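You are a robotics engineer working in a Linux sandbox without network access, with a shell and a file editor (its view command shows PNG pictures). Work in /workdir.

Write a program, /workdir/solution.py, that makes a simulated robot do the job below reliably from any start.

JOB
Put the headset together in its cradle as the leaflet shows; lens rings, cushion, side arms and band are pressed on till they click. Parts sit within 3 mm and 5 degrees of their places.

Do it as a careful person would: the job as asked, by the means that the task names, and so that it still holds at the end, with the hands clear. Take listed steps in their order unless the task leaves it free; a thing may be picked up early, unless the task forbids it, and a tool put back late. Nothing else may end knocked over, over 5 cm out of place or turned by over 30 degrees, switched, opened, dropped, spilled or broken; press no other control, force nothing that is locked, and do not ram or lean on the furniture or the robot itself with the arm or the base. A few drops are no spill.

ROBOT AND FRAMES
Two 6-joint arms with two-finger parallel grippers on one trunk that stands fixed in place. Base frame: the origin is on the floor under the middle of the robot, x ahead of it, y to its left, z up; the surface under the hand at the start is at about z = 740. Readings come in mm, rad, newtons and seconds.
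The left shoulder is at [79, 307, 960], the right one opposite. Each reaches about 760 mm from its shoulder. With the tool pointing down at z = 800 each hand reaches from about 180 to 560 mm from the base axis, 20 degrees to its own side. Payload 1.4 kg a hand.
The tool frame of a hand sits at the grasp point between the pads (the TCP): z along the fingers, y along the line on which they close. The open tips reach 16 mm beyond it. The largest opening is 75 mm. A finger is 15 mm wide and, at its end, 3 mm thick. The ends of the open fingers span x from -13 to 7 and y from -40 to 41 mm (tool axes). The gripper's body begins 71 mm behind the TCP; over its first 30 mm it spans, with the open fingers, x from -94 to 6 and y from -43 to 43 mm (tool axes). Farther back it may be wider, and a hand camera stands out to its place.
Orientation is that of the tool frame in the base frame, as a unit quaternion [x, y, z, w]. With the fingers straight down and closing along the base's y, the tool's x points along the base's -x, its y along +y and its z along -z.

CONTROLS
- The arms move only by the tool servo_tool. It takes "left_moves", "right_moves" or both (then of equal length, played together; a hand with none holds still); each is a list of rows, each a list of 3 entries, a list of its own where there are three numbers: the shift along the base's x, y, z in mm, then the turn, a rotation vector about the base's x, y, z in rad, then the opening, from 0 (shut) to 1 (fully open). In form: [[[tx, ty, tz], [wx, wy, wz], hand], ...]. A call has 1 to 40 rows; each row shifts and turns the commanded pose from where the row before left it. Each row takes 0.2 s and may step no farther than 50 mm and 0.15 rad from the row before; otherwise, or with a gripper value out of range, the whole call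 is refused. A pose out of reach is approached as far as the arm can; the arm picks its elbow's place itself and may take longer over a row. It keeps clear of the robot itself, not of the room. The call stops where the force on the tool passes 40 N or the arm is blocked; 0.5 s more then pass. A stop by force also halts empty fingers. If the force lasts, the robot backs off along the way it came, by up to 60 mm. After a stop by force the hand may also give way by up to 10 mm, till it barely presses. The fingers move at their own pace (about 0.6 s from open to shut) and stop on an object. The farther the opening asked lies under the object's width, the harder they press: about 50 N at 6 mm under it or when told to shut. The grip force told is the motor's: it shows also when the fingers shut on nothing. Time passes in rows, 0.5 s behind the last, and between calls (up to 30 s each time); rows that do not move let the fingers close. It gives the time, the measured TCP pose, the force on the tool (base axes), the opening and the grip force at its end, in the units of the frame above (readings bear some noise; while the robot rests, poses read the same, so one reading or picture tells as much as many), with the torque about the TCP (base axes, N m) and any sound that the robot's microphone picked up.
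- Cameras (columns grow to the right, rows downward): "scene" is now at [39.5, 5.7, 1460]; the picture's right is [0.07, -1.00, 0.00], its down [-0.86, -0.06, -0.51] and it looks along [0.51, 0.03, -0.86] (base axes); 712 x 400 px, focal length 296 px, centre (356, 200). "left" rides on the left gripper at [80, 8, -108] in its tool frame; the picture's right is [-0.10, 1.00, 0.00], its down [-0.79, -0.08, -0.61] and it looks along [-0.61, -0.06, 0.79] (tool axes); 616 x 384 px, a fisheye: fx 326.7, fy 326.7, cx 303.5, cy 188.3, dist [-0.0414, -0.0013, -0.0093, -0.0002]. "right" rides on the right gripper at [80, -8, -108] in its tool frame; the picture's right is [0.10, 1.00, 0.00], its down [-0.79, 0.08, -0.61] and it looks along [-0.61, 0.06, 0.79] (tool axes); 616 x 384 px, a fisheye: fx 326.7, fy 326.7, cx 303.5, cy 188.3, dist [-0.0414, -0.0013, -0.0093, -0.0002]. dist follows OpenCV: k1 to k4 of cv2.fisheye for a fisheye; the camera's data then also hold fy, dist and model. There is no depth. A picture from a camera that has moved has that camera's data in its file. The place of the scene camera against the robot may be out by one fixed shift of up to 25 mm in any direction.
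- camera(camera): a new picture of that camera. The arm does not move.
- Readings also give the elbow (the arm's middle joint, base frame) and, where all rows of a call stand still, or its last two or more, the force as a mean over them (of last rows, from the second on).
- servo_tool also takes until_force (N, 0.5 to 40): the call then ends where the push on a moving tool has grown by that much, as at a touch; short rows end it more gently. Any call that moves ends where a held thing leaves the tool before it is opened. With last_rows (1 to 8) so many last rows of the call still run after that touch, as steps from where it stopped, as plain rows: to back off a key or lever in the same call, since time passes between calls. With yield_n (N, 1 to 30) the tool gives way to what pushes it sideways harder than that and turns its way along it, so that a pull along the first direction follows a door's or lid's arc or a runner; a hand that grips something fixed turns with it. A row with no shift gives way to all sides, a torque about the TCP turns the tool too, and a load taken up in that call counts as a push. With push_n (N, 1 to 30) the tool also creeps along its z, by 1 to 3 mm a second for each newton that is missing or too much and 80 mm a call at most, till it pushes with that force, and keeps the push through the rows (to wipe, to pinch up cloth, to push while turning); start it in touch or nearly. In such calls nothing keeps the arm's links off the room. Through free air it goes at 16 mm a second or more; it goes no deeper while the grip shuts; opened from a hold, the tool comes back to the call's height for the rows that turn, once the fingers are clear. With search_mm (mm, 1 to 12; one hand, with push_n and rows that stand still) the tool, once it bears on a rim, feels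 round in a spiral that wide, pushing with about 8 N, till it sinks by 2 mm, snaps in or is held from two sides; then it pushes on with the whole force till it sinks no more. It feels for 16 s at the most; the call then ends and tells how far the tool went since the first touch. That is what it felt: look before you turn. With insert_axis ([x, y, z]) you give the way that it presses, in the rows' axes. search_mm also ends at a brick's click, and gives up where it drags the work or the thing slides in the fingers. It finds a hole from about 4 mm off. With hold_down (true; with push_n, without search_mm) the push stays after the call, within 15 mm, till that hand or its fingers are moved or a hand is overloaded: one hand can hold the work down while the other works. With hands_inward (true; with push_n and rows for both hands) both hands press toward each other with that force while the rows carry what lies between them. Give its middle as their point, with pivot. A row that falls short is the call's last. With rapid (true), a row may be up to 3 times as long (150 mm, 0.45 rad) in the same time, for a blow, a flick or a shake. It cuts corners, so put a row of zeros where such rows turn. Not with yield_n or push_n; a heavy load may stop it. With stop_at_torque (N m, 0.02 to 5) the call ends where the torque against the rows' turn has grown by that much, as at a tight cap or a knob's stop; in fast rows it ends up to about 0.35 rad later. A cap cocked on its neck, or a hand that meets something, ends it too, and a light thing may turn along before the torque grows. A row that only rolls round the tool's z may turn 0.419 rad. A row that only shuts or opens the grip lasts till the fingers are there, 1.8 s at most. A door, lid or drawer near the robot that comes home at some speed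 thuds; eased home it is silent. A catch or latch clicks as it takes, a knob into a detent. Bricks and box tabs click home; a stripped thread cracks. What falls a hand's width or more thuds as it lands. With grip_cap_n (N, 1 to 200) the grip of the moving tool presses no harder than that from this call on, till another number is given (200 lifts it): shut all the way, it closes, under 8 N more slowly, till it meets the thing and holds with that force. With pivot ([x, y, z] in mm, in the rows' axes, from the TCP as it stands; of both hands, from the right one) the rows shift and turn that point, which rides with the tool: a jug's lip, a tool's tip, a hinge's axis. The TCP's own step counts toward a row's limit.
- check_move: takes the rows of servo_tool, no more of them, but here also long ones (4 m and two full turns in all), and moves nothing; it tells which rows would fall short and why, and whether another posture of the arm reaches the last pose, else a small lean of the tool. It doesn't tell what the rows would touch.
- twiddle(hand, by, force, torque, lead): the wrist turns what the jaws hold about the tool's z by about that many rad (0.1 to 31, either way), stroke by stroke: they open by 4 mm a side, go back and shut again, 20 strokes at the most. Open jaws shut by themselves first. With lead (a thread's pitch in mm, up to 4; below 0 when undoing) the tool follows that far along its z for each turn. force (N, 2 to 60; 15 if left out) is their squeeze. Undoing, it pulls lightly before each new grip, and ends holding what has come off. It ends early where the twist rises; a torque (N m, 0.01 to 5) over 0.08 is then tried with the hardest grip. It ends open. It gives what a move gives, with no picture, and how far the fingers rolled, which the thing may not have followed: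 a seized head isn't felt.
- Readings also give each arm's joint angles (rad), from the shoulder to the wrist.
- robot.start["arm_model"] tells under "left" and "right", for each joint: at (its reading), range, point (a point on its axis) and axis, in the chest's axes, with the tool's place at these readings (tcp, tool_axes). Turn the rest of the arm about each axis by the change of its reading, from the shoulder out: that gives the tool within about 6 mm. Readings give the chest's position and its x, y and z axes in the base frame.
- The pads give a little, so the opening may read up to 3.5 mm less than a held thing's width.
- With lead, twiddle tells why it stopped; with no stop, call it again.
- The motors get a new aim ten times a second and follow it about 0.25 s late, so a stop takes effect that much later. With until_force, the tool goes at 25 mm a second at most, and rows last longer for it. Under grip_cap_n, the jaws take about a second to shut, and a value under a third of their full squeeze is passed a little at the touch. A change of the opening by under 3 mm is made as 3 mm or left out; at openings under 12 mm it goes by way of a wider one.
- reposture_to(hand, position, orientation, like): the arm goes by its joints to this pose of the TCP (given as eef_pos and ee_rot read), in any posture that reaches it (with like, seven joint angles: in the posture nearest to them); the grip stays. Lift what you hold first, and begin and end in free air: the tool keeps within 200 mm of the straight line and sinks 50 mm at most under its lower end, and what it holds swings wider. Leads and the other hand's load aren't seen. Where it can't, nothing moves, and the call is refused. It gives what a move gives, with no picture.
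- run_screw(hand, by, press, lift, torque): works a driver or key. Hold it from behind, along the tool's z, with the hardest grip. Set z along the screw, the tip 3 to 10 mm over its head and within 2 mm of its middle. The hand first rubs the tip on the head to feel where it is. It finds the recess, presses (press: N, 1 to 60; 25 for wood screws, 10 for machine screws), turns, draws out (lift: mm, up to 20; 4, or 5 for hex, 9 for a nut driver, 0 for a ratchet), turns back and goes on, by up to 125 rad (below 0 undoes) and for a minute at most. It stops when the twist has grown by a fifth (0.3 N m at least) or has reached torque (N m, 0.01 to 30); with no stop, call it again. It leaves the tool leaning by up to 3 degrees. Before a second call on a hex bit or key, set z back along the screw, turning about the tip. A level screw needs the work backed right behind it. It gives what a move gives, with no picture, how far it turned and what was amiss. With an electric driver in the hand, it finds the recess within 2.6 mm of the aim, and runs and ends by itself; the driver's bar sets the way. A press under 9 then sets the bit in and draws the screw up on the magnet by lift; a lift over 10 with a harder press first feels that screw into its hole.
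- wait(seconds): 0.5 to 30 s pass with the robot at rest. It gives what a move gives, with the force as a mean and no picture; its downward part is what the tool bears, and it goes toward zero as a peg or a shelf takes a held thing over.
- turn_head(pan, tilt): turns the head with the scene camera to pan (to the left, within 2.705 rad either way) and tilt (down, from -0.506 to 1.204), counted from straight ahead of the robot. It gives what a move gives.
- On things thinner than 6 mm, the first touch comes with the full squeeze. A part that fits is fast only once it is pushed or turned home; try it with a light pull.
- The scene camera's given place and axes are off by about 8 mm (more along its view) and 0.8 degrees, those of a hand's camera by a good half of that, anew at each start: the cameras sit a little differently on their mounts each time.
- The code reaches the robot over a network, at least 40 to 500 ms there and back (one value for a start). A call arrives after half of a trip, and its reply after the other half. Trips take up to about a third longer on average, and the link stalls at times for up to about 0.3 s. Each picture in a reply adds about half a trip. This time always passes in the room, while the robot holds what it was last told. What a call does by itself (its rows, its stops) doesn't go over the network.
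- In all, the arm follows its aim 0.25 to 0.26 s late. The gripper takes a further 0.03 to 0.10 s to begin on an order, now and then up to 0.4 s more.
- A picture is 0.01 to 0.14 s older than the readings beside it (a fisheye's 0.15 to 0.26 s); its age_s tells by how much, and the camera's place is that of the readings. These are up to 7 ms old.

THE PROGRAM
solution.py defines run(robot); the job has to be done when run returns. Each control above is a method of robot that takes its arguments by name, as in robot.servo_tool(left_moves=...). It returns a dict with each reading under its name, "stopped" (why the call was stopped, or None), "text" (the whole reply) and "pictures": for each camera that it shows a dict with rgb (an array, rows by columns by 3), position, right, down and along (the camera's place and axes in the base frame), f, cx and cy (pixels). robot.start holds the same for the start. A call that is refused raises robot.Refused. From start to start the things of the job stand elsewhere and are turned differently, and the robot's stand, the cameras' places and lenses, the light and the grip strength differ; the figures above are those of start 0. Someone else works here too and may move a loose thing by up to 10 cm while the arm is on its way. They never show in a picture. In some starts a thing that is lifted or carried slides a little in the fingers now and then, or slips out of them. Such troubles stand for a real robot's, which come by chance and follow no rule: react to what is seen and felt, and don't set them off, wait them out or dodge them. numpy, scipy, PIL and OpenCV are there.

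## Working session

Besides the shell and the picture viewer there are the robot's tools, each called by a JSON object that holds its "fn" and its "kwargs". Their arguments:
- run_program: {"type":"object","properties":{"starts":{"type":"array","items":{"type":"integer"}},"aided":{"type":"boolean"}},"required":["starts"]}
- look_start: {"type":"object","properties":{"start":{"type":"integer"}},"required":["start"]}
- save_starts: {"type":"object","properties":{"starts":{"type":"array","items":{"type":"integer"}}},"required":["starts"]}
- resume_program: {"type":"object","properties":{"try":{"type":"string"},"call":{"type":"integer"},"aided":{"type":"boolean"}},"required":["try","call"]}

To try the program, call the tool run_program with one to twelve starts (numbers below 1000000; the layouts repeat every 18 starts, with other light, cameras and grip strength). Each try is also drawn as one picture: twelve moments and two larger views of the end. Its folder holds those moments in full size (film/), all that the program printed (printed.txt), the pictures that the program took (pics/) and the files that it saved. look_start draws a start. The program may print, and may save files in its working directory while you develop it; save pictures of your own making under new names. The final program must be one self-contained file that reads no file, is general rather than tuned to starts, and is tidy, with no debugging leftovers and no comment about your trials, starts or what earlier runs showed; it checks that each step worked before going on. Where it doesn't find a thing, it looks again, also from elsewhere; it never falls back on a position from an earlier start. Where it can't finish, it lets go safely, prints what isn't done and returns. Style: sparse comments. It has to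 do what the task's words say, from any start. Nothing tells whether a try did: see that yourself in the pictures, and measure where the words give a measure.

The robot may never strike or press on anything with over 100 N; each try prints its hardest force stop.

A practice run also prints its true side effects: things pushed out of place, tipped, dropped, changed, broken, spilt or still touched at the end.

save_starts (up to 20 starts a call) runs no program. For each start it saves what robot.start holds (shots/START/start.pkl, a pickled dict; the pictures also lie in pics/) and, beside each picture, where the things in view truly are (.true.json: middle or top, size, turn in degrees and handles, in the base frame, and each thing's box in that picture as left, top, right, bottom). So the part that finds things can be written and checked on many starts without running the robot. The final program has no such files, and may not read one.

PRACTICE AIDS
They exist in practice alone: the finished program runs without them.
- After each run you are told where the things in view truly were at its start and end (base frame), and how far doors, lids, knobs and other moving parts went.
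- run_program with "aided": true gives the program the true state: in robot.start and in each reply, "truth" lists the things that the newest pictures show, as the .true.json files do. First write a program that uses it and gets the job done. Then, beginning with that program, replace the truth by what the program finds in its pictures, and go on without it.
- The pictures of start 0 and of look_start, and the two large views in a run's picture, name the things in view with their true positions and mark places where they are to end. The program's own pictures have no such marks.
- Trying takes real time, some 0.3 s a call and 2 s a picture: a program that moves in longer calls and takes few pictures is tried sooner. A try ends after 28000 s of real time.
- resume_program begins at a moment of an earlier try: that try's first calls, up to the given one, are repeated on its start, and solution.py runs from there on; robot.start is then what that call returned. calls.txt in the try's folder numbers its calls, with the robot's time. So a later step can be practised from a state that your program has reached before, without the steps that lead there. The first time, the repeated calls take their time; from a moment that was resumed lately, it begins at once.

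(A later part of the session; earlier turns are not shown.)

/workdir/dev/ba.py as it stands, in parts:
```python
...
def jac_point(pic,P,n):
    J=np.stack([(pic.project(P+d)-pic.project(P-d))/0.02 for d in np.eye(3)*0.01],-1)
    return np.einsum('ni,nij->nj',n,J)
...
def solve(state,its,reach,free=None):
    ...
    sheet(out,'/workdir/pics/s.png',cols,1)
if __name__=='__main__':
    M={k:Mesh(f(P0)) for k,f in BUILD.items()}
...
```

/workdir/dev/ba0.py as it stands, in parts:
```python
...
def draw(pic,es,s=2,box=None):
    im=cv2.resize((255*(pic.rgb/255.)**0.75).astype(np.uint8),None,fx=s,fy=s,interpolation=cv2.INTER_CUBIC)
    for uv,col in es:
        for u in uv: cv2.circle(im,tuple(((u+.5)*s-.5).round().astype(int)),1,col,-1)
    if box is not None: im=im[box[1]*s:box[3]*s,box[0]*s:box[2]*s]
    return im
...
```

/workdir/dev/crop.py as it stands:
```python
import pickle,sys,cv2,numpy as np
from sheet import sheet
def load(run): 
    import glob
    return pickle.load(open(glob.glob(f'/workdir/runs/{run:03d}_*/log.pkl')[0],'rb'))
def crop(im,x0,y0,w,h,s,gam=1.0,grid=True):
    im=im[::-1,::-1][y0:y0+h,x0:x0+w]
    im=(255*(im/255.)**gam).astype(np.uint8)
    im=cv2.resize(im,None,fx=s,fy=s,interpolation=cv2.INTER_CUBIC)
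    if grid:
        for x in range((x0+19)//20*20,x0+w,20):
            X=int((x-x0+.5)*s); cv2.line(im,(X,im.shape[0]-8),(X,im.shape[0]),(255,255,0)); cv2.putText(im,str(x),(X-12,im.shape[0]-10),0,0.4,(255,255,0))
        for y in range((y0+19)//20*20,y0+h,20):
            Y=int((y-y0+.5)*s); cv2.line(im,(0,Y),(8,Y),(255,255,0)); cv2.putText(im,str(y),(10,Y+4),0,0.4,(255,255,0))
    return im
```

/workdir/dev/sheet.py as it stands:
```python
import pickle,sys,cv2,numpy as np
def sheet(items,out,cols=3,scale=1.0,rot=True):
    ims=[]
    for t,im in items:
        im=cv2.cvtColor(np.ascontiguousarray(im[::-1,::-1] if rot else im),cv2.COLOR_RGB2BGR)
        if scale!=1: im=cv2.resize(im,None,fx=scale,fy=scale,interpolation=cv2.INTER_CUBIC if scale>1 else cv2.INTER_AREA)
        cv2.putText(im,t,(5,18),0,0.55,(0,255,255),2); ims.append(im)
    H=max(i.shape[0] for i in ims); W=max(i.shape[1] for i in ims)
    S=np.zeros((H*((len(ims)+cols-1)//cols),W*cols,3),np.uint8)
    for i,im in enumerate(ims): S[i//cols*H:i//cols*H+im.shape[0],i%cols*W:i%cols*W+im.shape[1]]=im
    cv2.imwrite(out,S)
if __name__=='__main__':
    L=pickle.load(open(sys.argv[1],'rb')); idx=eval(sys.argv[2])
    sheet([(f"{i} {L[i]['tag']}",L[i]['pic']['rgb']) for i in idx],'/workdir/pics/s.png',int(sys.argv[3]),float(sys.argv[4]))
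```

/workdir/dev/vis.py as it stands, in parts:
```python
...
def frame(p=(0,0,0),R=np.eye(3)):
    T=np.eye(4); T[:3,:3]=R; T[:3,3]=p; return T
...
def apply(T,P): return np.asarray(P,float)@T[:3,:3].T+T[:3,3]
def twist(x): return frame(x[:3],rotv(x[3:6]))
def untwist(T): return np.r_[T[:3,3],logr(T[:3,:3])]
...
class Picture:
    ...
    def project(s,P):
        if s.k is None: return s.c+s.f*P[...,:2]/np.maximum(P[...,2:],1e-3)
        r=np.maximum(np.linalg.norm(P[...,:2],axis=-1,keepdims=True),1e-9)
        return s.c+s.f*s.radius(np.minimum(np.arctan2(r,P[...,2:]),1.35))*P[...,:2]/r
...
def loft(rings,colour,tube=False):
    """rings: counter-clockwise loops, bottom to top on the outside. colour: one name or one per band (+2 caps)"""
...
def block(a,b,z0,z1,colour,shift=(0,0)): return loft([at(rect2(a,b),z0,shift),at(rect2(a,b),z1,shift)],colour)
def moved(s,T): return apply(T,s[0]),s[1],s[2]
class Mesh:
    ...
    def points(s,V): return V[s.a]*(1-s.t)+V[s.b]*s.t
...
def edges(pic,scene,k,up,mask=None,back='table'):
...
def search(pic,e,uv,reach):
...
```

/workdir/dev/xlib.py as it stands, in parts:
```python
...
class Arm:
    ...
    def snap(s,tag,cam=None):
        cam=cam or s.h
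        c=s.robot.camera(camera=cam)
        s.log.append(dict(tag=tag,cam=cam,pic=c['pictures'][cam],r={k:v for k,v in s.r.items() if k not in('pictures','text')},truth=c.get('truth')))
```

{"fn": "run_program", "kwargs": {"starts": [0,2,8,12]}}

```text
start 0: the program ran to its end; ended at 59 s after 40 calls; force stops 0; side effects: none; picture: runs/006_start0/film.png
truly, at the start (base frame, mm): spacer frame middle [436.0, 202.0, 746.0], turned 10.0 degrees; lens ring middle [386.0, -210.0, 747.0], turned 65.0 degrees; side arm middle [475.0, -214.0, 807.0], turned 24.0 degrees; lens ring middle [607.0, -246.0, 747.0], turned 18.0 degrees; side arm middle [516.0, -196.0, 807.0], turned 24.0 degrees; face cushion middle [434.0, 383.0, 754.0], turned 141.0 degrees; battery band middle [618.0, -498.0, 794.0], turned 72.0 degrees; slotted block middle [496.0, -205.0, 752.0], turned 24.0 degrees; headset visor middle [500.0, -30.0, 783.0], turned -90.0 degrees; band rest middle [608.0, -432.0, 751.0], turned -28.0 degrees
truly, at the end (base frame, mm): spacer frame middle [436.0, 202.0, 746.0], turned 10.0 degrees; lens ring middle [386.0, -210.0, 747.0], turned 65.0 degrees; side arm middle [475.0, -214.0, 807.0], turned 24.0 degrees; lens ring middle [607.0, -246.0, 747.0], turned 18.0 degrees; side arm middle [516.0, -196.0, 807.0], turned 24.0 degrees; face cushion middle [434.0, 383.0, 754.0], turned 141.0 degrees; headset visor middle [500.0, -30.0, 783.0], turned -90.0 degrees; slotted block middle [496.0, -205.0, 752.0], turned 24.0 degrees
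[-0.25  0.24  1.87  1.02  1.57 -0.25] True 0.5111571905941144
[-0.1   0.17  1.72  1.25  1.57 -0.1 ] True 0.2849648958442914
[-0.14  0.11  2.03  1.    1.57 -1.34] True 0.5363417348429772
[ 0.04  0.06  1.85  1.24  1.57 -1.16] True 0.29794872320544363
[0.4  0.36 1.32 1.46 1.57 0.4 ] True 0.07453831354714047
[ 0.7   0.36  1.52  1.26  1.57 -0.87] True 0.2717131114105875
[0.63 0.54 1.66 0.94 1.57 0.63] True 0.5957922381487761
[ 0.77  0.55  1.65  0.95  1.57 -0.8 ] True 0.590524254519404
[ 0.7   0.6   1.56  0.98  1.57 -0.09] True 0.5587479075693567
[0.58 0.4  1.87 0.87 1.57 1.63] True 0.43115266145771347
[ 0.81  0.45  1.79  0.89  1.57 -1.46] True 0.5992214538313787

start 2: the program ran to its end; ended at 39 s after 28 calls; force stops 0; side effects: none; picture: runs/006_start2/film.png
truly, at the start (base frame, mm): spacer frame middle [568.0, 189.0, 746.0], turned -175.0 degrees; lens ring middle [360.0, 39.0, 747.0], turned 110.0 degrees; side arm middle [358.0, -235.0, 807.0], turned 23.0 degrees; lens ring middle [561.0, -260.0, 747.0], turned -85.0 degrees; side arm middle [400.0, -217.0, 807.0], turned 23.0 degrees; face cushion middle [572.0, 365.0, 754.0], turned -1.0 degrees; battery band middle [511.0, -438.0, 794.0], turned 88.0 degrees; slotted block middle [379.0, -226.0, 752.0], turned 23.0 degrees; band rest middle [540.0, -377.0, 751.0], turned 20.0 degrees; headset visor middle [500.0, 20.0, 783.0], turned -90.0 degrees
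truly, at the end (base frame, mm): spacer frame middle [568.0, 189.0, 746.0], turned -175.0 degrees; lens ring middle [360.0, 39.0, 747.0], turned 110.0 degrees; side arm middle [358.0, -235.0, 807.0], turned 23.0 degrees; lens ring middle [561.0, -260.0, 747.0], turned -85.0 degrees; side arm middle [400.0, -217.0, 807.0], turned 23.0 degrees; face cushion middle [572.0, 365.0, 754.0], turned -1.0 degrees; battery band middle [511.0, -438.0, 794.0], turned 88.0 degrees; slotted block middle [379.0, -226.0, 752.0], turned 23.0 degrees; band rest middle [540.0, -377.0, 751.0], turned 20.0 degrees; headset visor middle [500.0, 20.0, 783.0], turned -90.0 degrees
[-0.25  0.24  1.87  1.03  1.57 -0.25] True 0.5107987448702045
[-0.1   0.17  1.72  1.25  1.57 -0.1 ] True 0.2846924810418996
[-0.14  0.11  2.03  1.    1.57 -1.34] True 0.5360054640901888
[ 0.04  0.06  1.85  1.24  1.57 -1.16] True 0.297655361156721

start 8: the program ran to its end; ended at 30 s after 28 calls; force stops 0; side effects: none; picture: runs/006_start8/film.png
truly, at the start (base frame, mm): spacer frame middle [610.0, 219.0, 746.0], turned -2.0 degrees; lens ring middle [360.0, 84.0, 747.0], turned 128.0 degrees; side arm middle [397.0, -192.0, 807.0], turned -16.0 degrees; lens ring middle [404.0, 5.0, 747.0], turned -84.0 degrees; side arm middle [441.0, -205.0, 807.0], turned -16.0 degrees; face cushion middle [598.0, 448.0, 754.0], turned -5.0 degrees; battery band middle [508.0, -394.0, 798.0], turned -7.0 degrees; slotted block middle [419.0, -198.0, 752.0], turned -16.0 degrees; band rest middle [564.0, -393.0, 751.0], turned -20.0 degrees; headset visor middle [550.0, 20.0, 783.0], turned -90.0 degrees
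truly, at the end (base frame, mm): spacer frame middle [610.0, 219.0, 746.0], turned -2.0 degrees; lens ring middle [360.0, 84.0, 747.0], turned 128.0 degrees; side arm middle [397.0, -192.0, 807.0], turned -16.0 degrees; lens ring middle [404.0, 5.0, 747.0], turned -84.0 degrees; side arm middle [441.0, -205.0, 807.0], turned -16.0 degrees; face cushion middle [598.0, 448.0, 754.0], turned -5.0 degrees; battery band middle [508.0, -394.0, 798.0], turned -7.0 degrees; slotted block middle [419.0, -198.0, 752.0], turned -16.0 degrees; band rest middle [564.0, -393.0, 751.0], turned -20.0 degrees; headset visor middle [550.0, 20.0, 783.0], turned -90.0 degrees
[-0.25  0.24  1.87  1.02  1.57 -0.25] True 0.5110873386673598
[-0.1   0.17  1.72  1.25  1.57 -0.1 ] True 0.28458800697053355
[-0.14  0.11  2.03  1.    1.57 -1.34] True 0.5362019173619302
[ 0.04  0.06  1.85  1.24  1.57 -1.16] True 0.2975399174782605

start 12: the program ran to its end; ended at 31 s after 28 calls; force stops 0; side effects: none; picture: runs/006_start12/film.png
truly, at the start (base frame, mm): spacer frame middle [444.0, 273.0, 746.0], turned -177.0 degrees; lens ring middle [309.0, -36.0, 747.0], turned -104.0 degrees; side arm middle [363.0, -221.0, 807.0], turned 11.0 degrees; lens ring middle [492.0, -90.0, 747.0], turned 127.0 degrees; side arm middle [407.0, -212.0, 807.0], turned 11.0 degrees; face cushion middle [362.0, 450.0, 754.0], turned 175.0 degrees; battery band middle [589.0, -352.0, 794.0], turned -126.0 degrees; slotted block middle [385.0, -217.0, 752.0], turned 11.0 degrees; band rest middle [480.0, -305.0, 751.0], turned 0.0 degrees
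truly, at the end (base frame, mm): spacer frame middle [444.0, 273.0, 746.0], turned -177.0 degrees; lens ring middle [309.0, -36.0, 747.0], turned -104.0 degrees; side arm middle [363.0, -221.0, 807.0], turned 11.0 degrees; lens ring middle [492.0, -90.0, 747.0], turned 127.0 degrees; side arm middle [407.0, -212.0, 807.0], turned 11.0 degrees; face cushion middle [362.0, 450.0, 754.0], turned 175.0 degrees; battery band middle [589.0, -352.0, 794.0], turned -126.0 degrees; slotted block middle [385.0, -217.0, 752.0], turned 11.0 degrees; band rest middle [480.0, -305.0, 751.0], turned 0.0 degrees; headset visor middle [500.0, 70.0, 783.0], turned -90.0 degrees; leaflet middle [720.0, 168.0, 873.0], turned -84.0 degrees
[-0.25  0.24  1.87  1.02  1.57 -0.25] True 0.5113309877728269
[-0.1   0.17  1.72  1.25  1.57 -0.1 ] True 0.2845416916014656
[-0.14  0.11  2.03  1.    1.57 -1.34] True 0.536528308005585
[ 0.04  0.06  1.85  1.24  1.57 -1.16] True 0.29756418214192215
```

{"fn": "save_starts", "kwargs": {"starts": [18,19,20,21,22,23,24,25,26,27,28,29,30,31,32,33,34,35]}}

```text
shots/18: start.pkl, pics/000_scene.true.json, pics/000_right.true.json, pics/000_left.true.json
shots/19: start.pkl, pics/000_scene.true.json, pics/000_right.true.json, pics/000_left.true.json
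shots/20: start.pkl, pics/000_scene.true.json, pics/000_right.true.json, pics/000_left.true.json
shots/21: start.pkl, pics/000_scene.true.json, pics/000_right.true.json, pics/000_left.true.json
shots/22: start.pkl, pics/000_scene.true.json, pics/000_right.true.json, pics/000_left.true.json
shots/23: start.pkl, pics/000_scene.true.json, pics/000_right.true.json, pics/000_left.true.json
shots/24: start.pkl, pics/000_scene.true.json, pics/000_right.true.json, pics/000_left.true.json
shots/25: start.pkl, pics/000_scene.true.json, pics/000_right.true.json, pics/000_left.true.json
shots/26: start.pkl, pics/000_scene.true.json, pics/000_right.true.json, pics/000_left.true.json
shots/27: start.pkl, pics/000_scene.true.json, pics/000_right.true.json, pics/000_left.true.json
shots/28: start.pkl, pics/000_scene.true.json, pics/000_right.true.json, pics/000_left.true.json
shots/29: start.pkl, pics/000_scene.true.json, pics/000_right.true.json, pics/000_left.true.json
shots/30: start.pkl, pics/000_scene.true.json, pics/000_right.true.json, pics/000_left.true.json
shots/31: start.pkl, pics/000_scene.true.json, pics/000_right.true.json, pics/000_left.true.json
shots/32: start.pkl, pics/000_scene.true.json, pics/000_right.true.json, pics/000_left.true.json
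shots/33: start.pkl, pics/000_scene.true.json, pics/000_right.true.json, pics/000_left.true.json
shots/34: start.pkl, pics/000_scene.true.json, pics/000_right.true.json, pics/000_left.true.json
shots/35: start.pkl, pics/000_scene.true.json, pics/000_right.true.json, pics/000_left.true.json
```

```bash
cd /workdir/dev && python3 -c "
from crop import *
A=pickle.load(open('../runs/006_start0/log.pkl','rb'))
print([(l['tag'],l['cam']) for l in A])
sheet([('',crop(A[0]['pic']['rgb'],90,0,440,260,3,.5)),('',crop(A[3]['pic']['rgb'],90,0,440,260,3,.5))],'/workdir/pics/s.png',1,1,False)
sheet([(l['tag'],crop(l['pic']['rgb'],160,0,300,300,2,.5)) for l in A[8:]],'/workdir/pics/s2.png',3,1,False)"
```

```text
[('own 1', 'left'), ('own 0.6', 'left'), ('own 0.3', 'left'), ('own 0.0', 'left'), ('own 1', 'right'), ('own 0.6', 'right'), ('own 0.3', 'right'), ('own 0.0', 'right'), ('grip 0', 'right'), ('grip -90', 'right'), ('grip -45', 'right'), ('grip 60', 'right'), ('grip -130', 'right')]
```

View /workdir/pics/s.png

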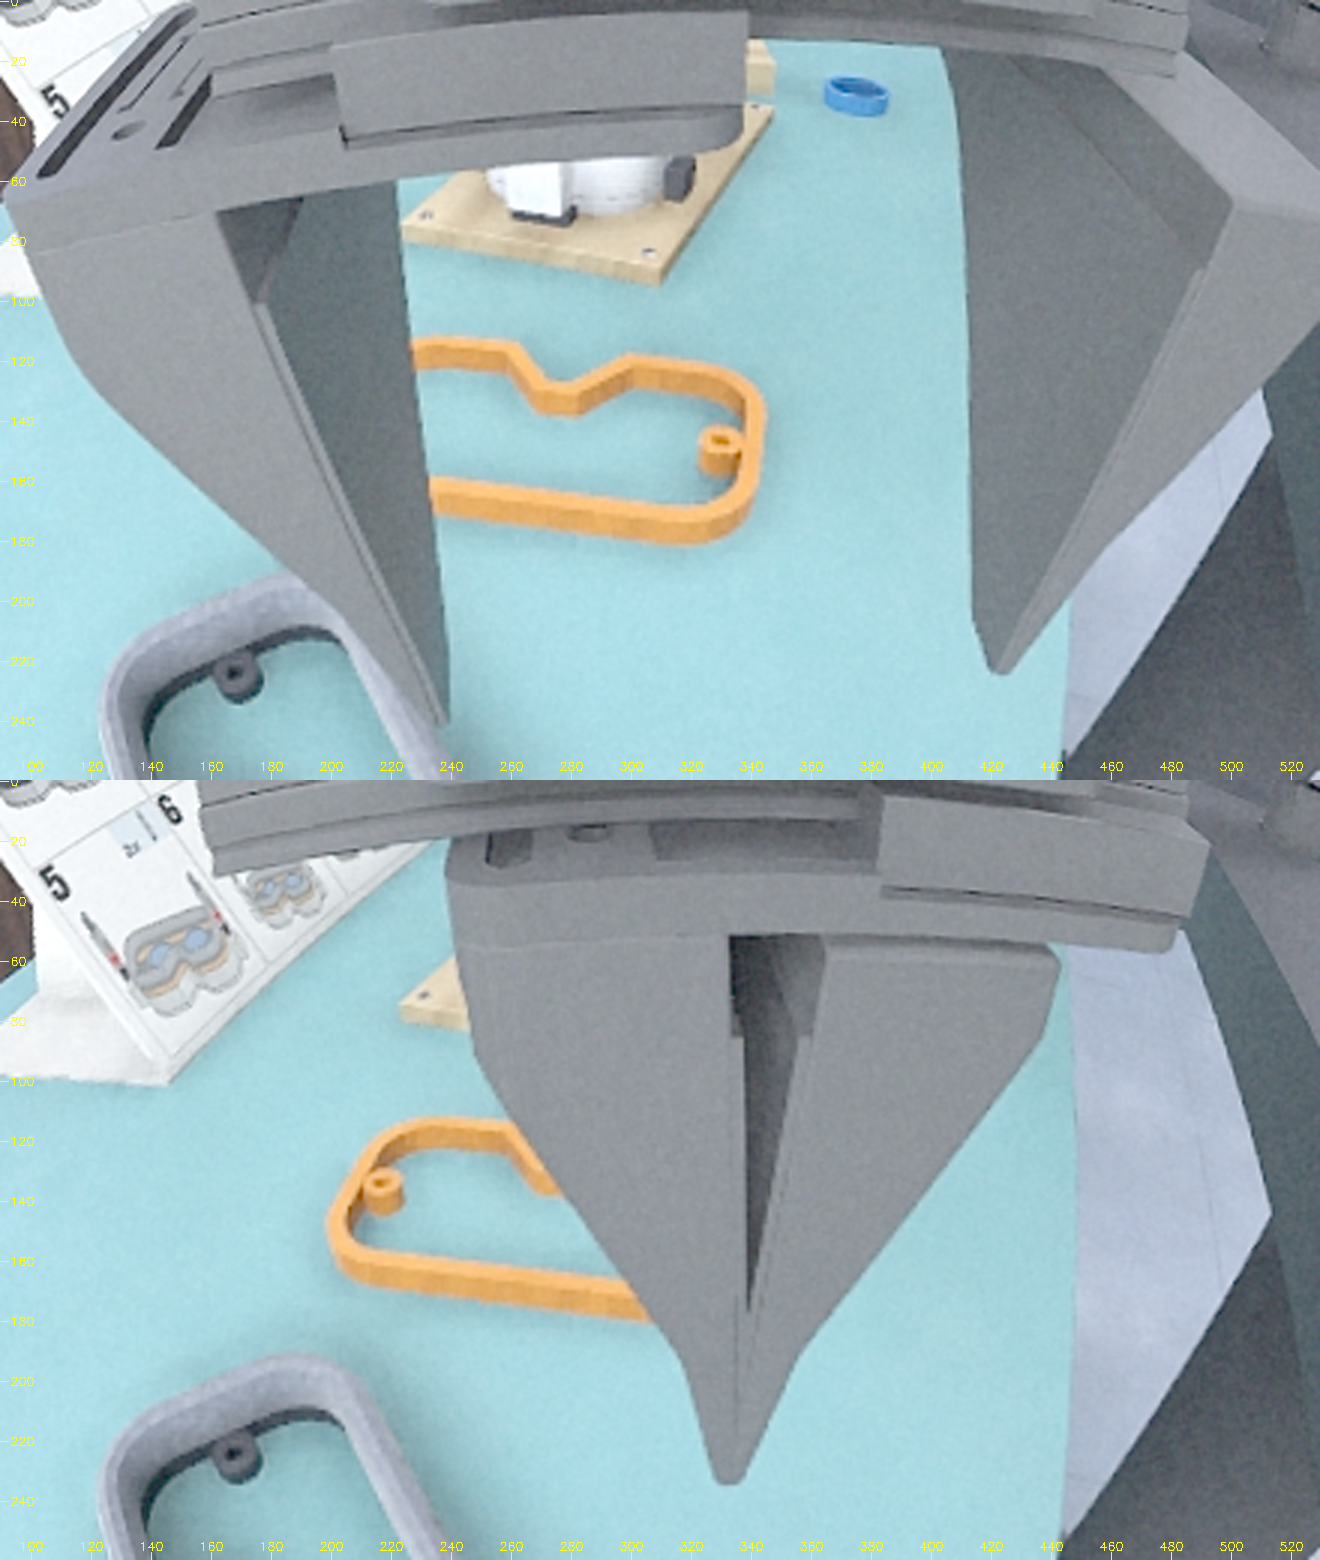

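View /workdir/pics/s2.png

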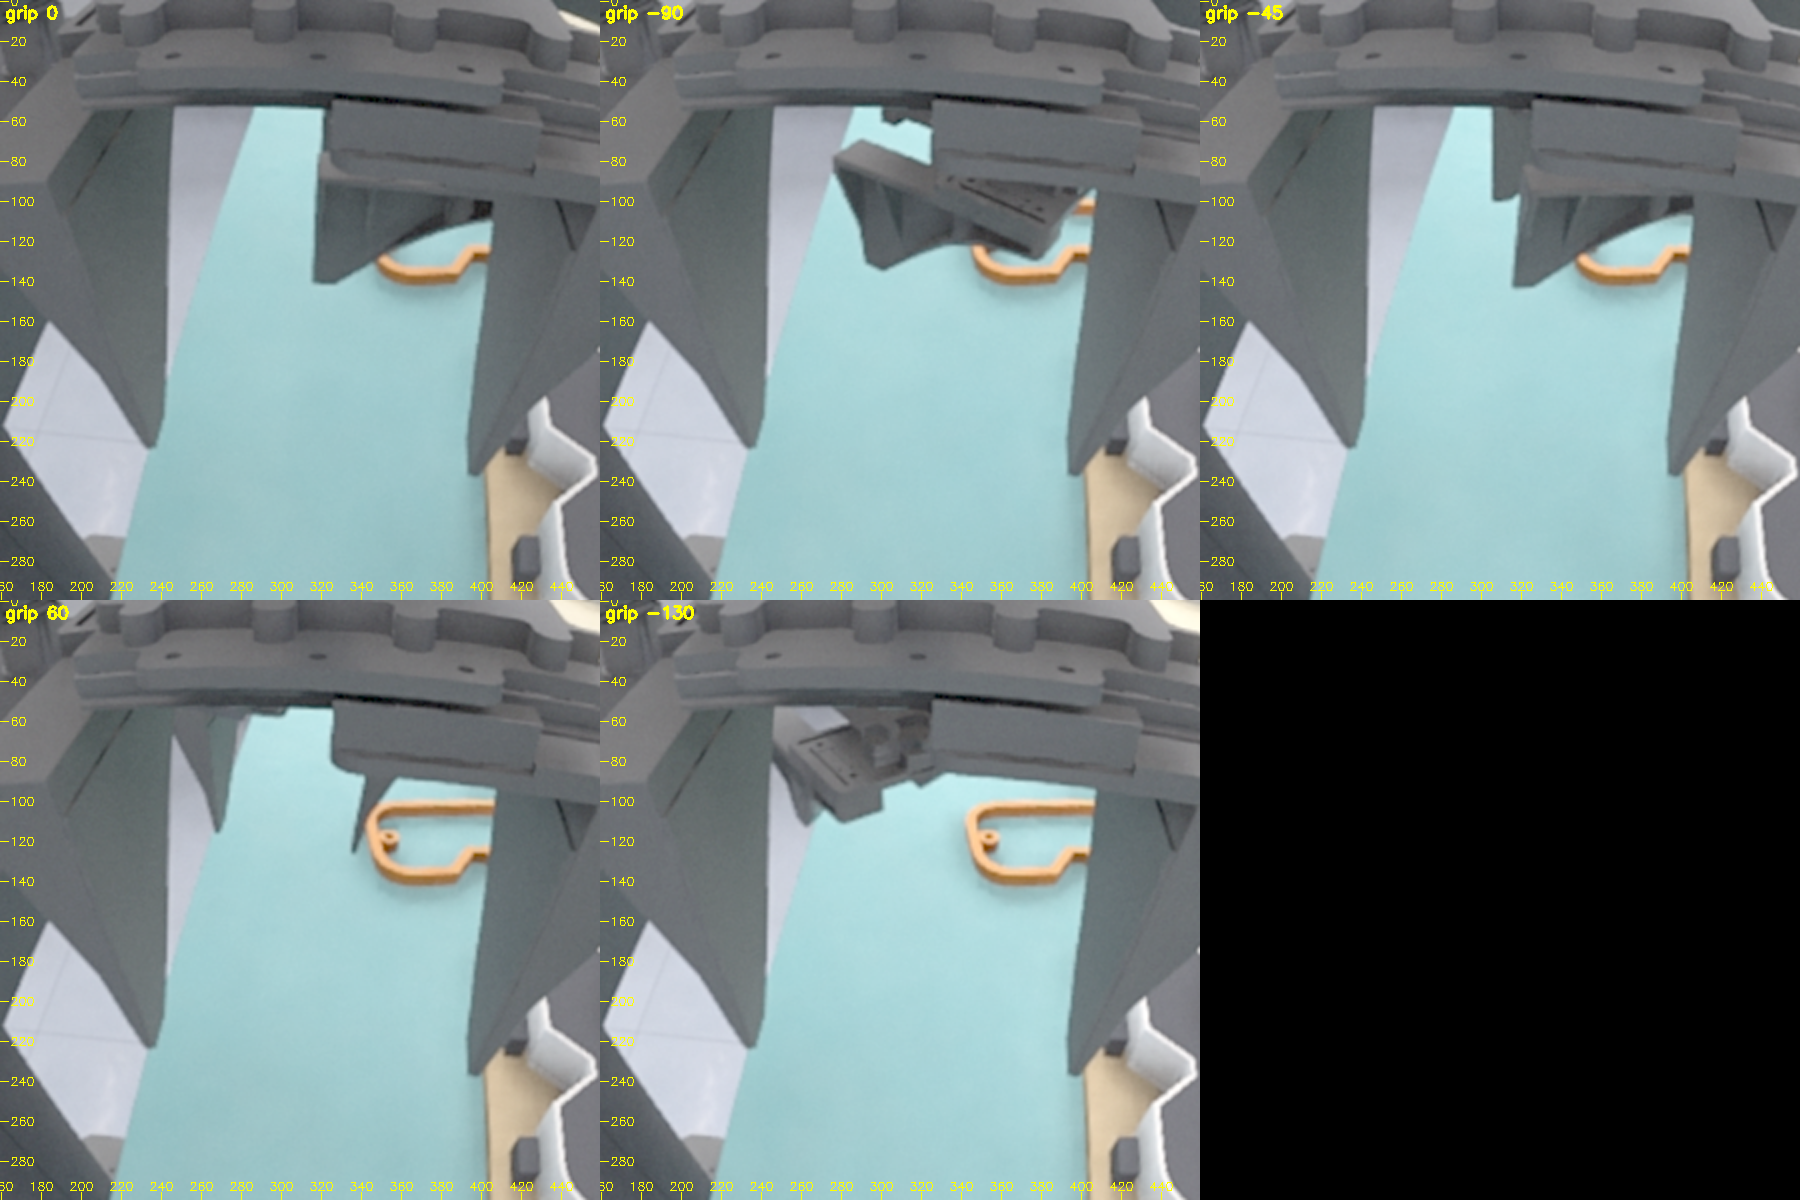

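```bash
cd /workdir/dev && cat > fing.py <<'EOF'
from ba import *
import glob
NOM={'left':twist([80,7.9,-107.6,-0.496,-0.548,1.603]),'right':twist([80,-7.9,-107.6,-0.534,-0.485,1.417])}
F0=dict(zt=16,xf0=6,xb0=-6,yo0=2,yi0=0, z1=8,xb1=-14,yo1=4, z2=-3,xb2=-24,yo2=6.5,yi2=0, z3=-25,xb3=-50,yo3=15,yi3=1.5,z4=-46,xb4=-80,yo4=22,yi4=3,z5=-62,xb5=-92,yo5=23,yi5=4,xf5=6,
   rz0=-58,rz1=-74,rx=7,rx0=-8,ry=-36,bz=-71,bx=-20,by=43,bx2=-94)
def finger(p):
    R=[]
    for k in(5,4,3,2,1,0):
        z=p.get(f'z{k}',p['zt']); xf=p['xf0']+(p['xf5']-p['xf0'])*(p['zt']-z)/78; yi=p.get(f'yi{k}',p['yi0']); yo=p[f'yo{k}']; xb=p[f'xb{k}']
        R.append([(xf,yi,z),(xf,yo,z),(xb,yi+(1.5 if k<4 else 6),z),(xb,yi,z)])
    return loft(R,'hand')
def mirror(s): return s[0]*[1,-1,1],s[1][:,::-1],s[2]
def hand(p,w,side):
    f=finger(p); f=moved(f,frame([0,w/2,0]))
    rack=loft([at(np.array([(p['rx'],p['ry']),(p['rx'],p['yo5']),(p['rx0'],p['yo5']),(p['rx0'],p['ry'])]),z,(0,w/2)) for z in(p['rz1'],p['rz0'])],'hand')
    body=block((p['bx']-p['bx2'])/2,p['by'],-150,p['bz'],'hand',((p['bx']+p['bx2'])/2,0))
    return [f,mirror(f),rack if side=='left' else mirror(rack),body]
def gradients(pic,s):
    im=cv2.GaussianBlur(pic.img,(0,0),s); return np.gradient(im,axis=1),np.gradient(im,axis=0)
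def coarse_mount(v,P):
    p=v['p']; m=Mesh(hand(P,v['w'],v['cam'])[:2],1.5); T=inv(NOM[v['cam']]); e=edges(p,[(m,T)],0,np.array([0,0,-1.]))
    k=e['open']; Pc=apply(T,m.P[e['idx'][k]]); n=e['n'][k]; d=e['d'][k]; gx,gy=gradients(p,2.5)
    g=np.arange(-15,15.1,1.0); G=np.stack(np.meshgrid(g,g,g[::2]),-1).reshape(-1,3)
    u=np.clip(p.project(Pc[None]-G[:,None]).round().astype(int),0,[615,383])
    s=((gx[u[...,1],u[...,0]]*n[:,:1]+gy[u[...,1],u[...,0]]*n[:,1:])*d).sum(-1)
    return np.clip(s,-10,10).sum(1),G
def fsolve(st,its,reach):
    V,X,P=st['V'],st['X'],st['P']; names=[n for n in P if n not in('bx','bx2','rz1','z5','z3')]
    for it in range(its):
        xo={k:6*i for i,k in enumerate(X)}; N=6*len(X); po=N+np.arange(len(names)); N+=len(names); H=np.zeros((N,N)); g=np.zeros(N); cache={}; res=[]
        for v in V:
            key=(round(v['w'],1),v['cam'])
            if key not in cache:
                m=Mesh(hand(P,v['w'],v['cam']),1.5)
                cache[key]=m,np.array([(m.points(np.vstack([s[0] for s in hand({**P,n:P[n]+.01},v['w'],v['cam'])]))-m.P)/.01 for n in names])
            m,dP=cache[key]; p=v['p']; T=inv(X[v['key']]); e=edges(p,[(m,T)],0,np.array([0,0,-1.])); e={k:x[e['open']] for k,x in e.items()}; v['uv']=e['uv']
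            q,w=search(p,e,e['uv'],reach); Pc=apply(T,m.P[e['idx']]); a=jac_point(p,Pc,e['n']); al=a@T[:3,:3]
            r=((q-e['uv'])*e['n']).sum(1); res+=list(r[w>.5]); v['res']=np.median(np.abs(r[w>.5])); w=w/(1+(r/(0.3*reach))**2)*v['wt']
            J=np.c_[-a,-np.cross(Pc,a),(dP[:,e['idx']]*al).sum(-1).T]; ix=np.r_[xo[v['key']]+np.arange(6),po]
            H[np.ix_(ix,ix)]+=J.T@(J*w[:,None]); g[ix]+=J.T@(w*r)
        s=np.array([5,5,5,.005,.005,.005])*0.7
        for k,o in xo.items(): H[o:o+6,o:o+6]+=np.diag(1/s**2); g[o:o+6]-=untwist(inv(NOM[k[1]])@X[k])/s**2
        H[po,po]+=0.02; x=np.linalg.solve(H,g)
        for k,o in xo.items(): X[k]=X[k]@twist(x[o:o+6])
        for n,o in zip(names,po): P[n]+=x[o]
    print(reach,np.median(np.abs(res)))
if __name__=='__main__':
    V=[]
    for f in glob.glob('../runs/006_*/log.pkl'):
        for l in pickle.load(open(f,'rb')):
            if l['tag'].startswith('own'): V.append(dict(key=(int(f.split('start')[1].split('/')[0]),l['cam']),cam=l['cam'],p=Picture(l['pic']),w=l['r'][l['cam']+'_width'],wt=1))
    for s in range(36):
        d=pickle.load(open(f'../shots/{s}/start.pkl','rb'))
        for h in NOM: V.append(dict(key=(s,h),cam=h,p=Picture(d['pictures'][h]),w=d[h+'_width'],wt=0.5))
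    print([v['w'] for v in V[:8]])
    X={}
    for key in {v['key'] for v in V}:
        S=[coarse_mount(v,F0) for v in V if v['key']==key]; X[key]=NOM[key[1]]@frame(S[0][1][sum(s for s,G in S).argmax()])
    st=dict(V=V,X=X,P=dict(F0))
    for reach in(12,8,6,4,3,2): fsolve(st,3,reach)
    print({k:round(float(v),2) for k,v in st['P'].items()})
    E=np.array([untwist(inv(NOM[k[1]])@x) for k,x in X.items()]); E[:,3:]*=57.3; print(E.mean(0),E.std(0),np.abs(E).max(0))
    print([round(float(v['res']),2) for v in V])
    pickle.dump(st,open('fst.pkl','wb'))
    sheet([(str(v['key']),draw(v['p'],[(v['uv'],(255,0,0))],2,(80,120,530,384))) for v in [V[i] for i in(0,1,3,4,6,40)]],'/workdir/pics/s.png',2,1)
EOF
export OMP_NUM_THREADS=1; time python3 fing.py
```

```text
[75.1, 45.0, 23.0, 0.0, 75.1, 45.0, 23.0, 0.0]
12 0.8167283653532449
8 0.5653322198939679
6 0.4334300613565529
4 0.3065787881861637
3 0.2437628084629056
2 0.20688766124576152
{'zt': 15.92, 'xf0': 5.7, 'xb0': -5.02, 'yo0': 2.78, 'yi0': 0.01, 'z1': 2.18, 'xb1': -17.49, 'yo1': 5.0, 'z2': -11.7, 'xb2': -29.75, 'yo2': 7.24, 'yi2': 0.8, 'z3': -25.0, 'xb3': -41.58, 'yo3': 12.47, 'yi3': 1.63, 'z4': -51.43, 'xb4': -62.5, 'yo4': 22.76, 'yi4': 2.28, 'z5': -62.0, 'xb5': -145.16, 'yo5': 23.8, 'yi5': 18.74, 'xf5': 7.56, 'rz0': -62.57, 'rz1': -74.0, 'rx': 5.36, 'rx0': -9.6, 'ry': -34.99, 'bz': -75.85, 'bx': -20.0, 'by': 40.93, 'bx2': -94.0}
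[ 0.83  0.03  1.42 -0.01  0.1  -0.04] [2.75 2.65 4.95 0.18 0.17 0.23] [ 8.    6.85 14.36  0.56  0.55  0.77]
[0.18, 0.18, 0.35, 1.62, 0.2, 0.28, 0.3, 1.12, 0.18, 0.2, 0.31, 1.42, 0.17, 0.19, 0.32, 1.26, 0.17, 0.15, 0.35, 1.67, 0.83, 0.74, 0.65, 0.84, 0.16, 0.17, 0.37, 1.75, 0.21, 0.18, 0.34, 1.38, 0.19, 0.88, 0.17, 0.24, 0.26, 0.17, 0.17, 0.18, 0.15, 0.23, 0.15, 0.21, 0.22, 0.17, 0.16, 0.17, 0.24, 0.22, 0.64, 0.21, 0.19, 0.17, 0.21, 0.18, 0.24, 0.19, 0.23, 0.13, 0.23, 0.15, 0.15, 0.16, 0.13, 0.2, 0.21, 0.19, 0.13, 0.21, 0.17, 0.16, 0.15, 0.15, 0.14, 0.16, 0.19, 0.17, 0.27, 0.18, 0.22, 0.32, 0.2, 0.16, 0.17, 0.22, 0.21, 0.18, 0.18, 0.15, 0.15, 0.2, 0.15, 0.19, 0.16, 0.16, 0.17, 0.24, 0.13, 0.13, 0.21, 0.18, 0.15, 0.16]
real	1m24.182s
user	1m12.854s
sys	0m11.268s
```

View /workdir/pics/s.png

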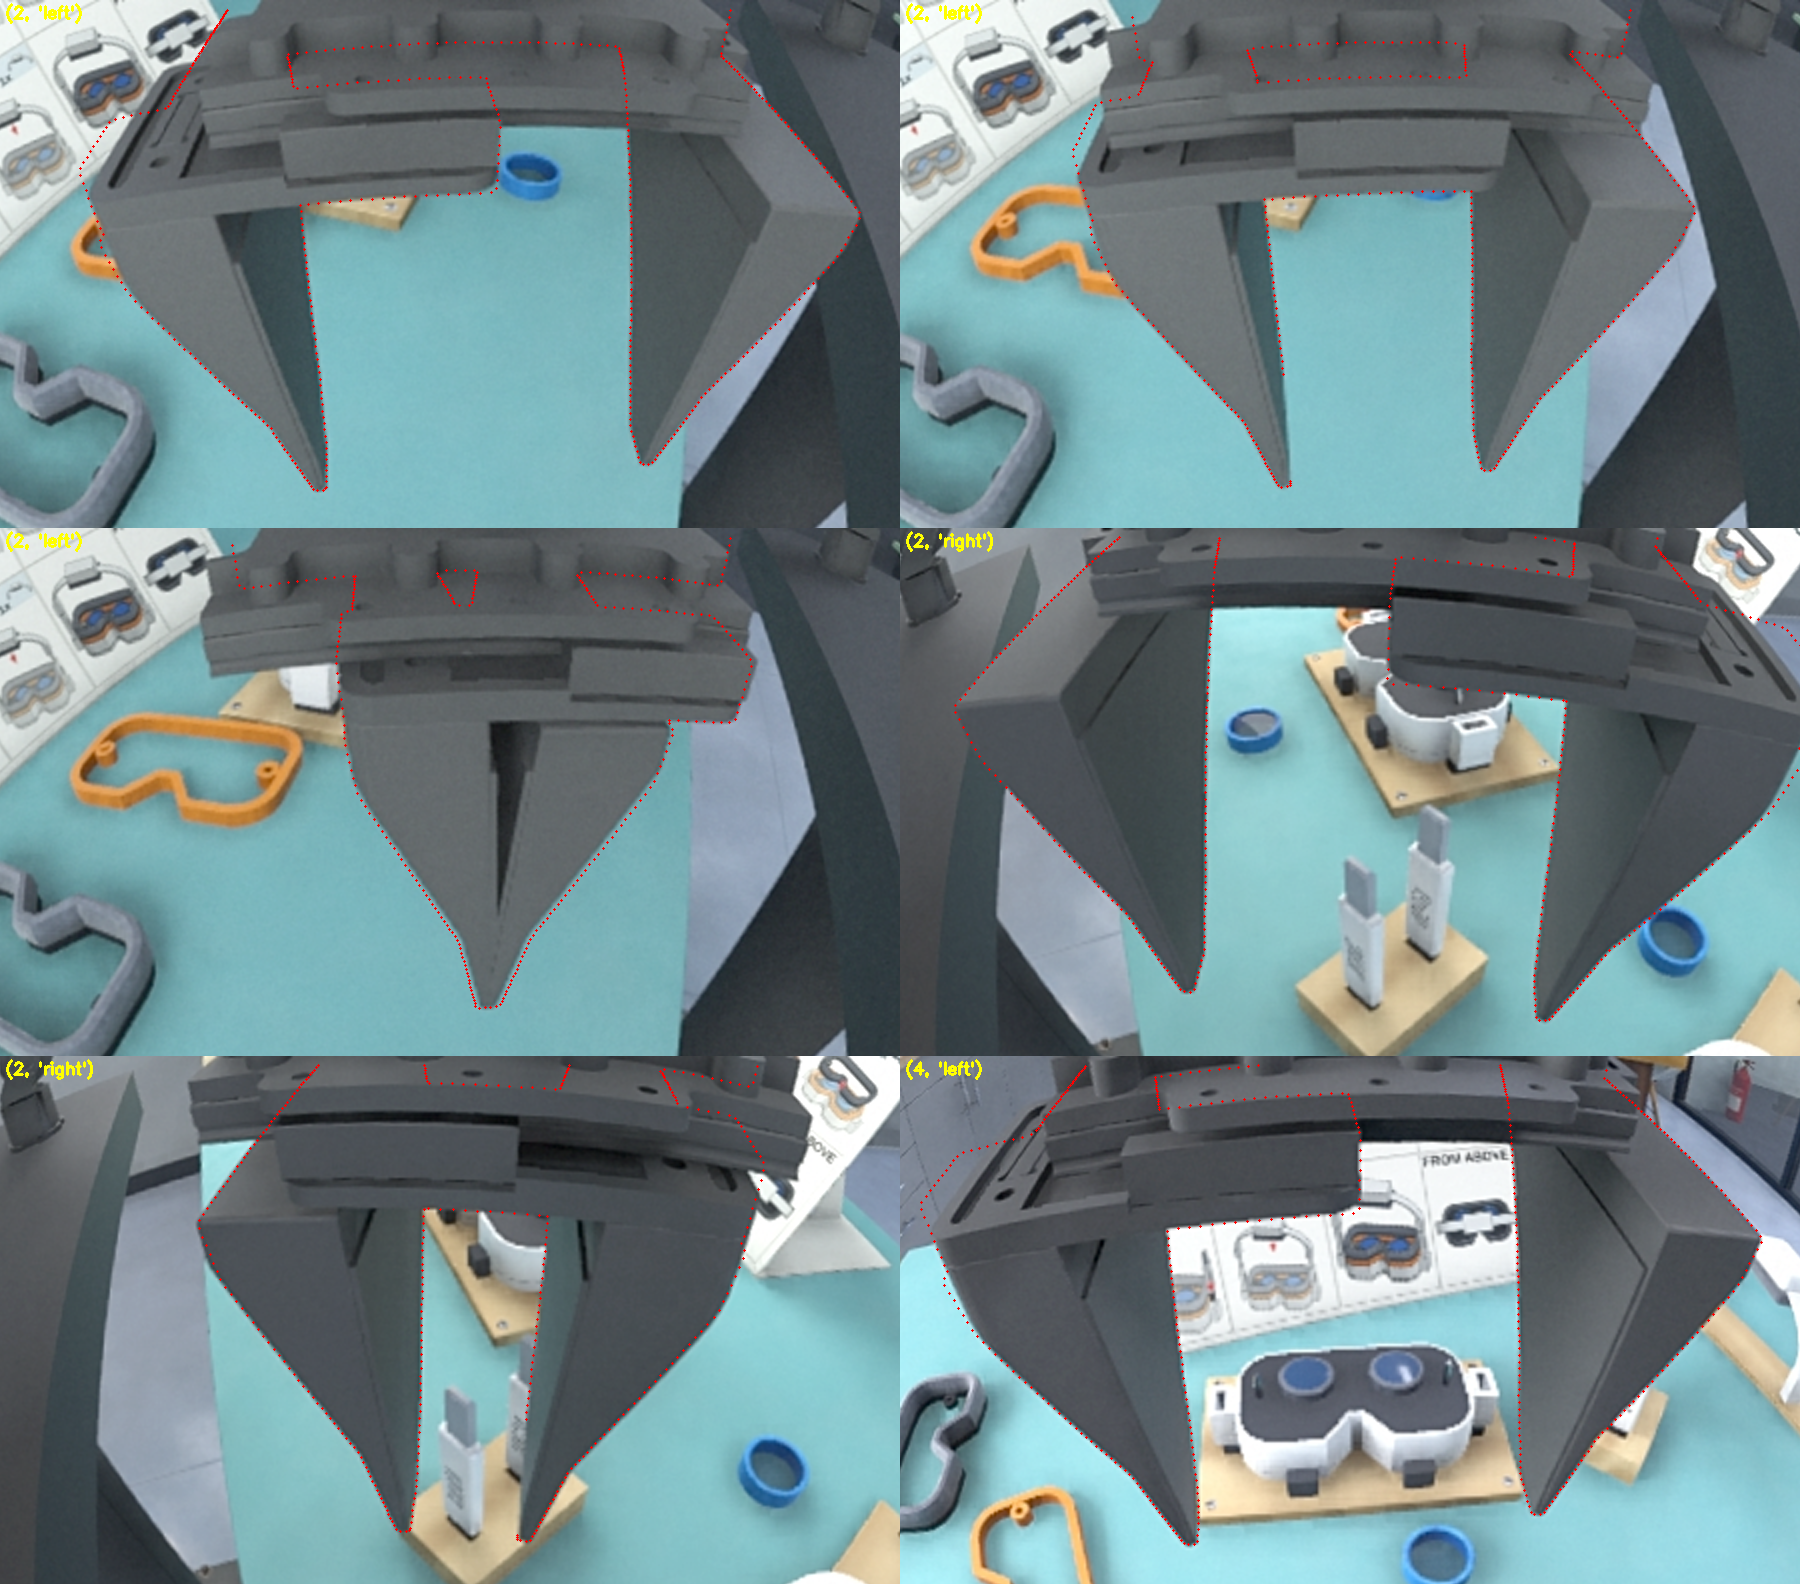

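```bash
cd /workdir/dev && cat > fing2.py <<'EOF'
import fing
from fing import *
F1=dict(zt=16,xf0=5.7,xb0=-5,yo0=2.8,yi0=0, z1=-10,xb1=-28,yo1=6.7,yi1=0.7, z4=-51.4,xb4=-62.5,yo4=22.7,yi4=2.3,z5=-62.5,xb5=-73,yo5=23.5,yi5=3,xf5=7,
   rz0=-62.5,rz1=-66,rx=6.5,rx0=-9.6,ry=-35,bz=-71,bx=-8,by=41,bx2=-80)
def finger(p):
    R=[]
    for k in(5,4,1,0):
        z=p.get(f'z{k}',p['zt']); xf=p['xf0']+(p['xf5']-p['xf0'])*(p['zt']-z)/78; yi=p[f'yi{k}']; yo=p[f'yo{k}']; xb=p[f'xb{k}']
        R.append([(xf,yi,z),(xf,yo,z),(xb,yi+(2.5 if k<4 else 10),z),(xb,yi,z)])
    return loft(R,'hand')
fing.finger=finger
st=pickle.load(open('fst.pkl','rb')); st['P']=dict(F1); st['V']=[v for v in st['V'] if v['w']>10 and v['res']<0.6]
for rep in range(2):
    E=np.mean([untwist(inv(NOM[k[1]])@x) for k,x in st['X'].items()],0); d=NOM['left'][:3,:3]@E[:3]; d[1]=0; print(d)
    for reach in(4,2): fsolve(st,3,reach)
print({k:round(float(v),2) for k,v in st['P'].items()})
X=st['X'];V=st['V']
E=np.array([untwist(inv(NOM[k[1]])@x) for k,x in X.items()]); E[:,3:]*=57.3; print(E.mean(0),E.std(0),np.abs(E).max(0))
print([round(float(v['res']),2) for v in V[:24]])
for k in [(15,'left'),(15,'right'),(16,'left'),(16,'right')]: print(k,untwist(inv(NOM[k[1]])@X[k])*[1,1,1,57,57,57])
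pickle.dump(st,open('fst2.pkl','wb'))
sheet([(str(v['key']),draw(v['p'],[(v['uv'],(255,0,0))],2,(80,120,530,384))) for v in [V[i] for i in(0,1,4,40)]],'/workdir/pics/s.png',2,1)
A=load(5);B=load(4)
sheet([('',crop(A[24]['pic']['rgb'],240,210,110,110,5,.6,0)),('',crop(A[25]['pic']['rgb'],240,210,110,110,5,.6,0)),('',crop(B[19]['pic']['rgb'],275,200,110,110,5,.6,0))],'/workdir/pics/s2.png',3,1,False)
EOF
export OMP_NUM_THREADS=1; time python3 fing2.py
```

```text
[-0.97  0.    1.11]
4 0.27948843409688506
2 0.22332572204572126
[-2.63  0.    1.26]
4 0.28336001806256184
2 0.23855147517466055
{'zt': 16.26, 'xf0': 1.26, 'xb0': -11.04, 'yo0': 2.83, 'yi0': 0.04, 'z1': -10.41, 'xb1': -33.44, 'yo1': 7.58, 'yi1': 0.71, 'z4': -48.17, 'xb4': -70.61, 'yo4': 23.28, 'yi4': 3.85, 'z5': -62.5, 'xb5': -77.54, 'yo5': 24.68, 'yi5': 2.66, 'xf5': 1.37, 'rz0': -61.52, 'rz1': -66.0, 'rx': -0.24, 'rx0': -16.55, 'ry': -35.4, 'bz': -71.94, 'bx': -8.0, 'by': 38.4, 'bx2': -80.0}
[ 0.82  3.18  4.45 -0.01  0.08 -0.04] [2.92 2.78 5.06 0.14 0.15 0.24] [ 8.59  9.39 17.35  0.41  0.54  0.77]
[0.26, 0.29, 0.3, 0.19, 0.14, 0.17, 0.29, 0.21, 0.26, 0.17, 0.2, 0.25, 0.23, 0.27, 0.23, 0.32, 0.28, 0.31, 0.32, 0.2, 0.22, 0.2, 0.32, 0.27]
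(15, 'left') [ 3.39  3.06 -4.93 -0.1   0.   -0.02]
(15, 'right') [ 1.91  4.46 -0.84  0.08 -0.01  0.12]
(16, 'left') [ 3.    7.66  3.53 -0.09  0.02  0.06]
(16, 'right') [-0.32  2.04  6.97 -0.14  0.04 -0.25]
real	0m5.336s
user	0m4.551s
sys	0m0.743s
```

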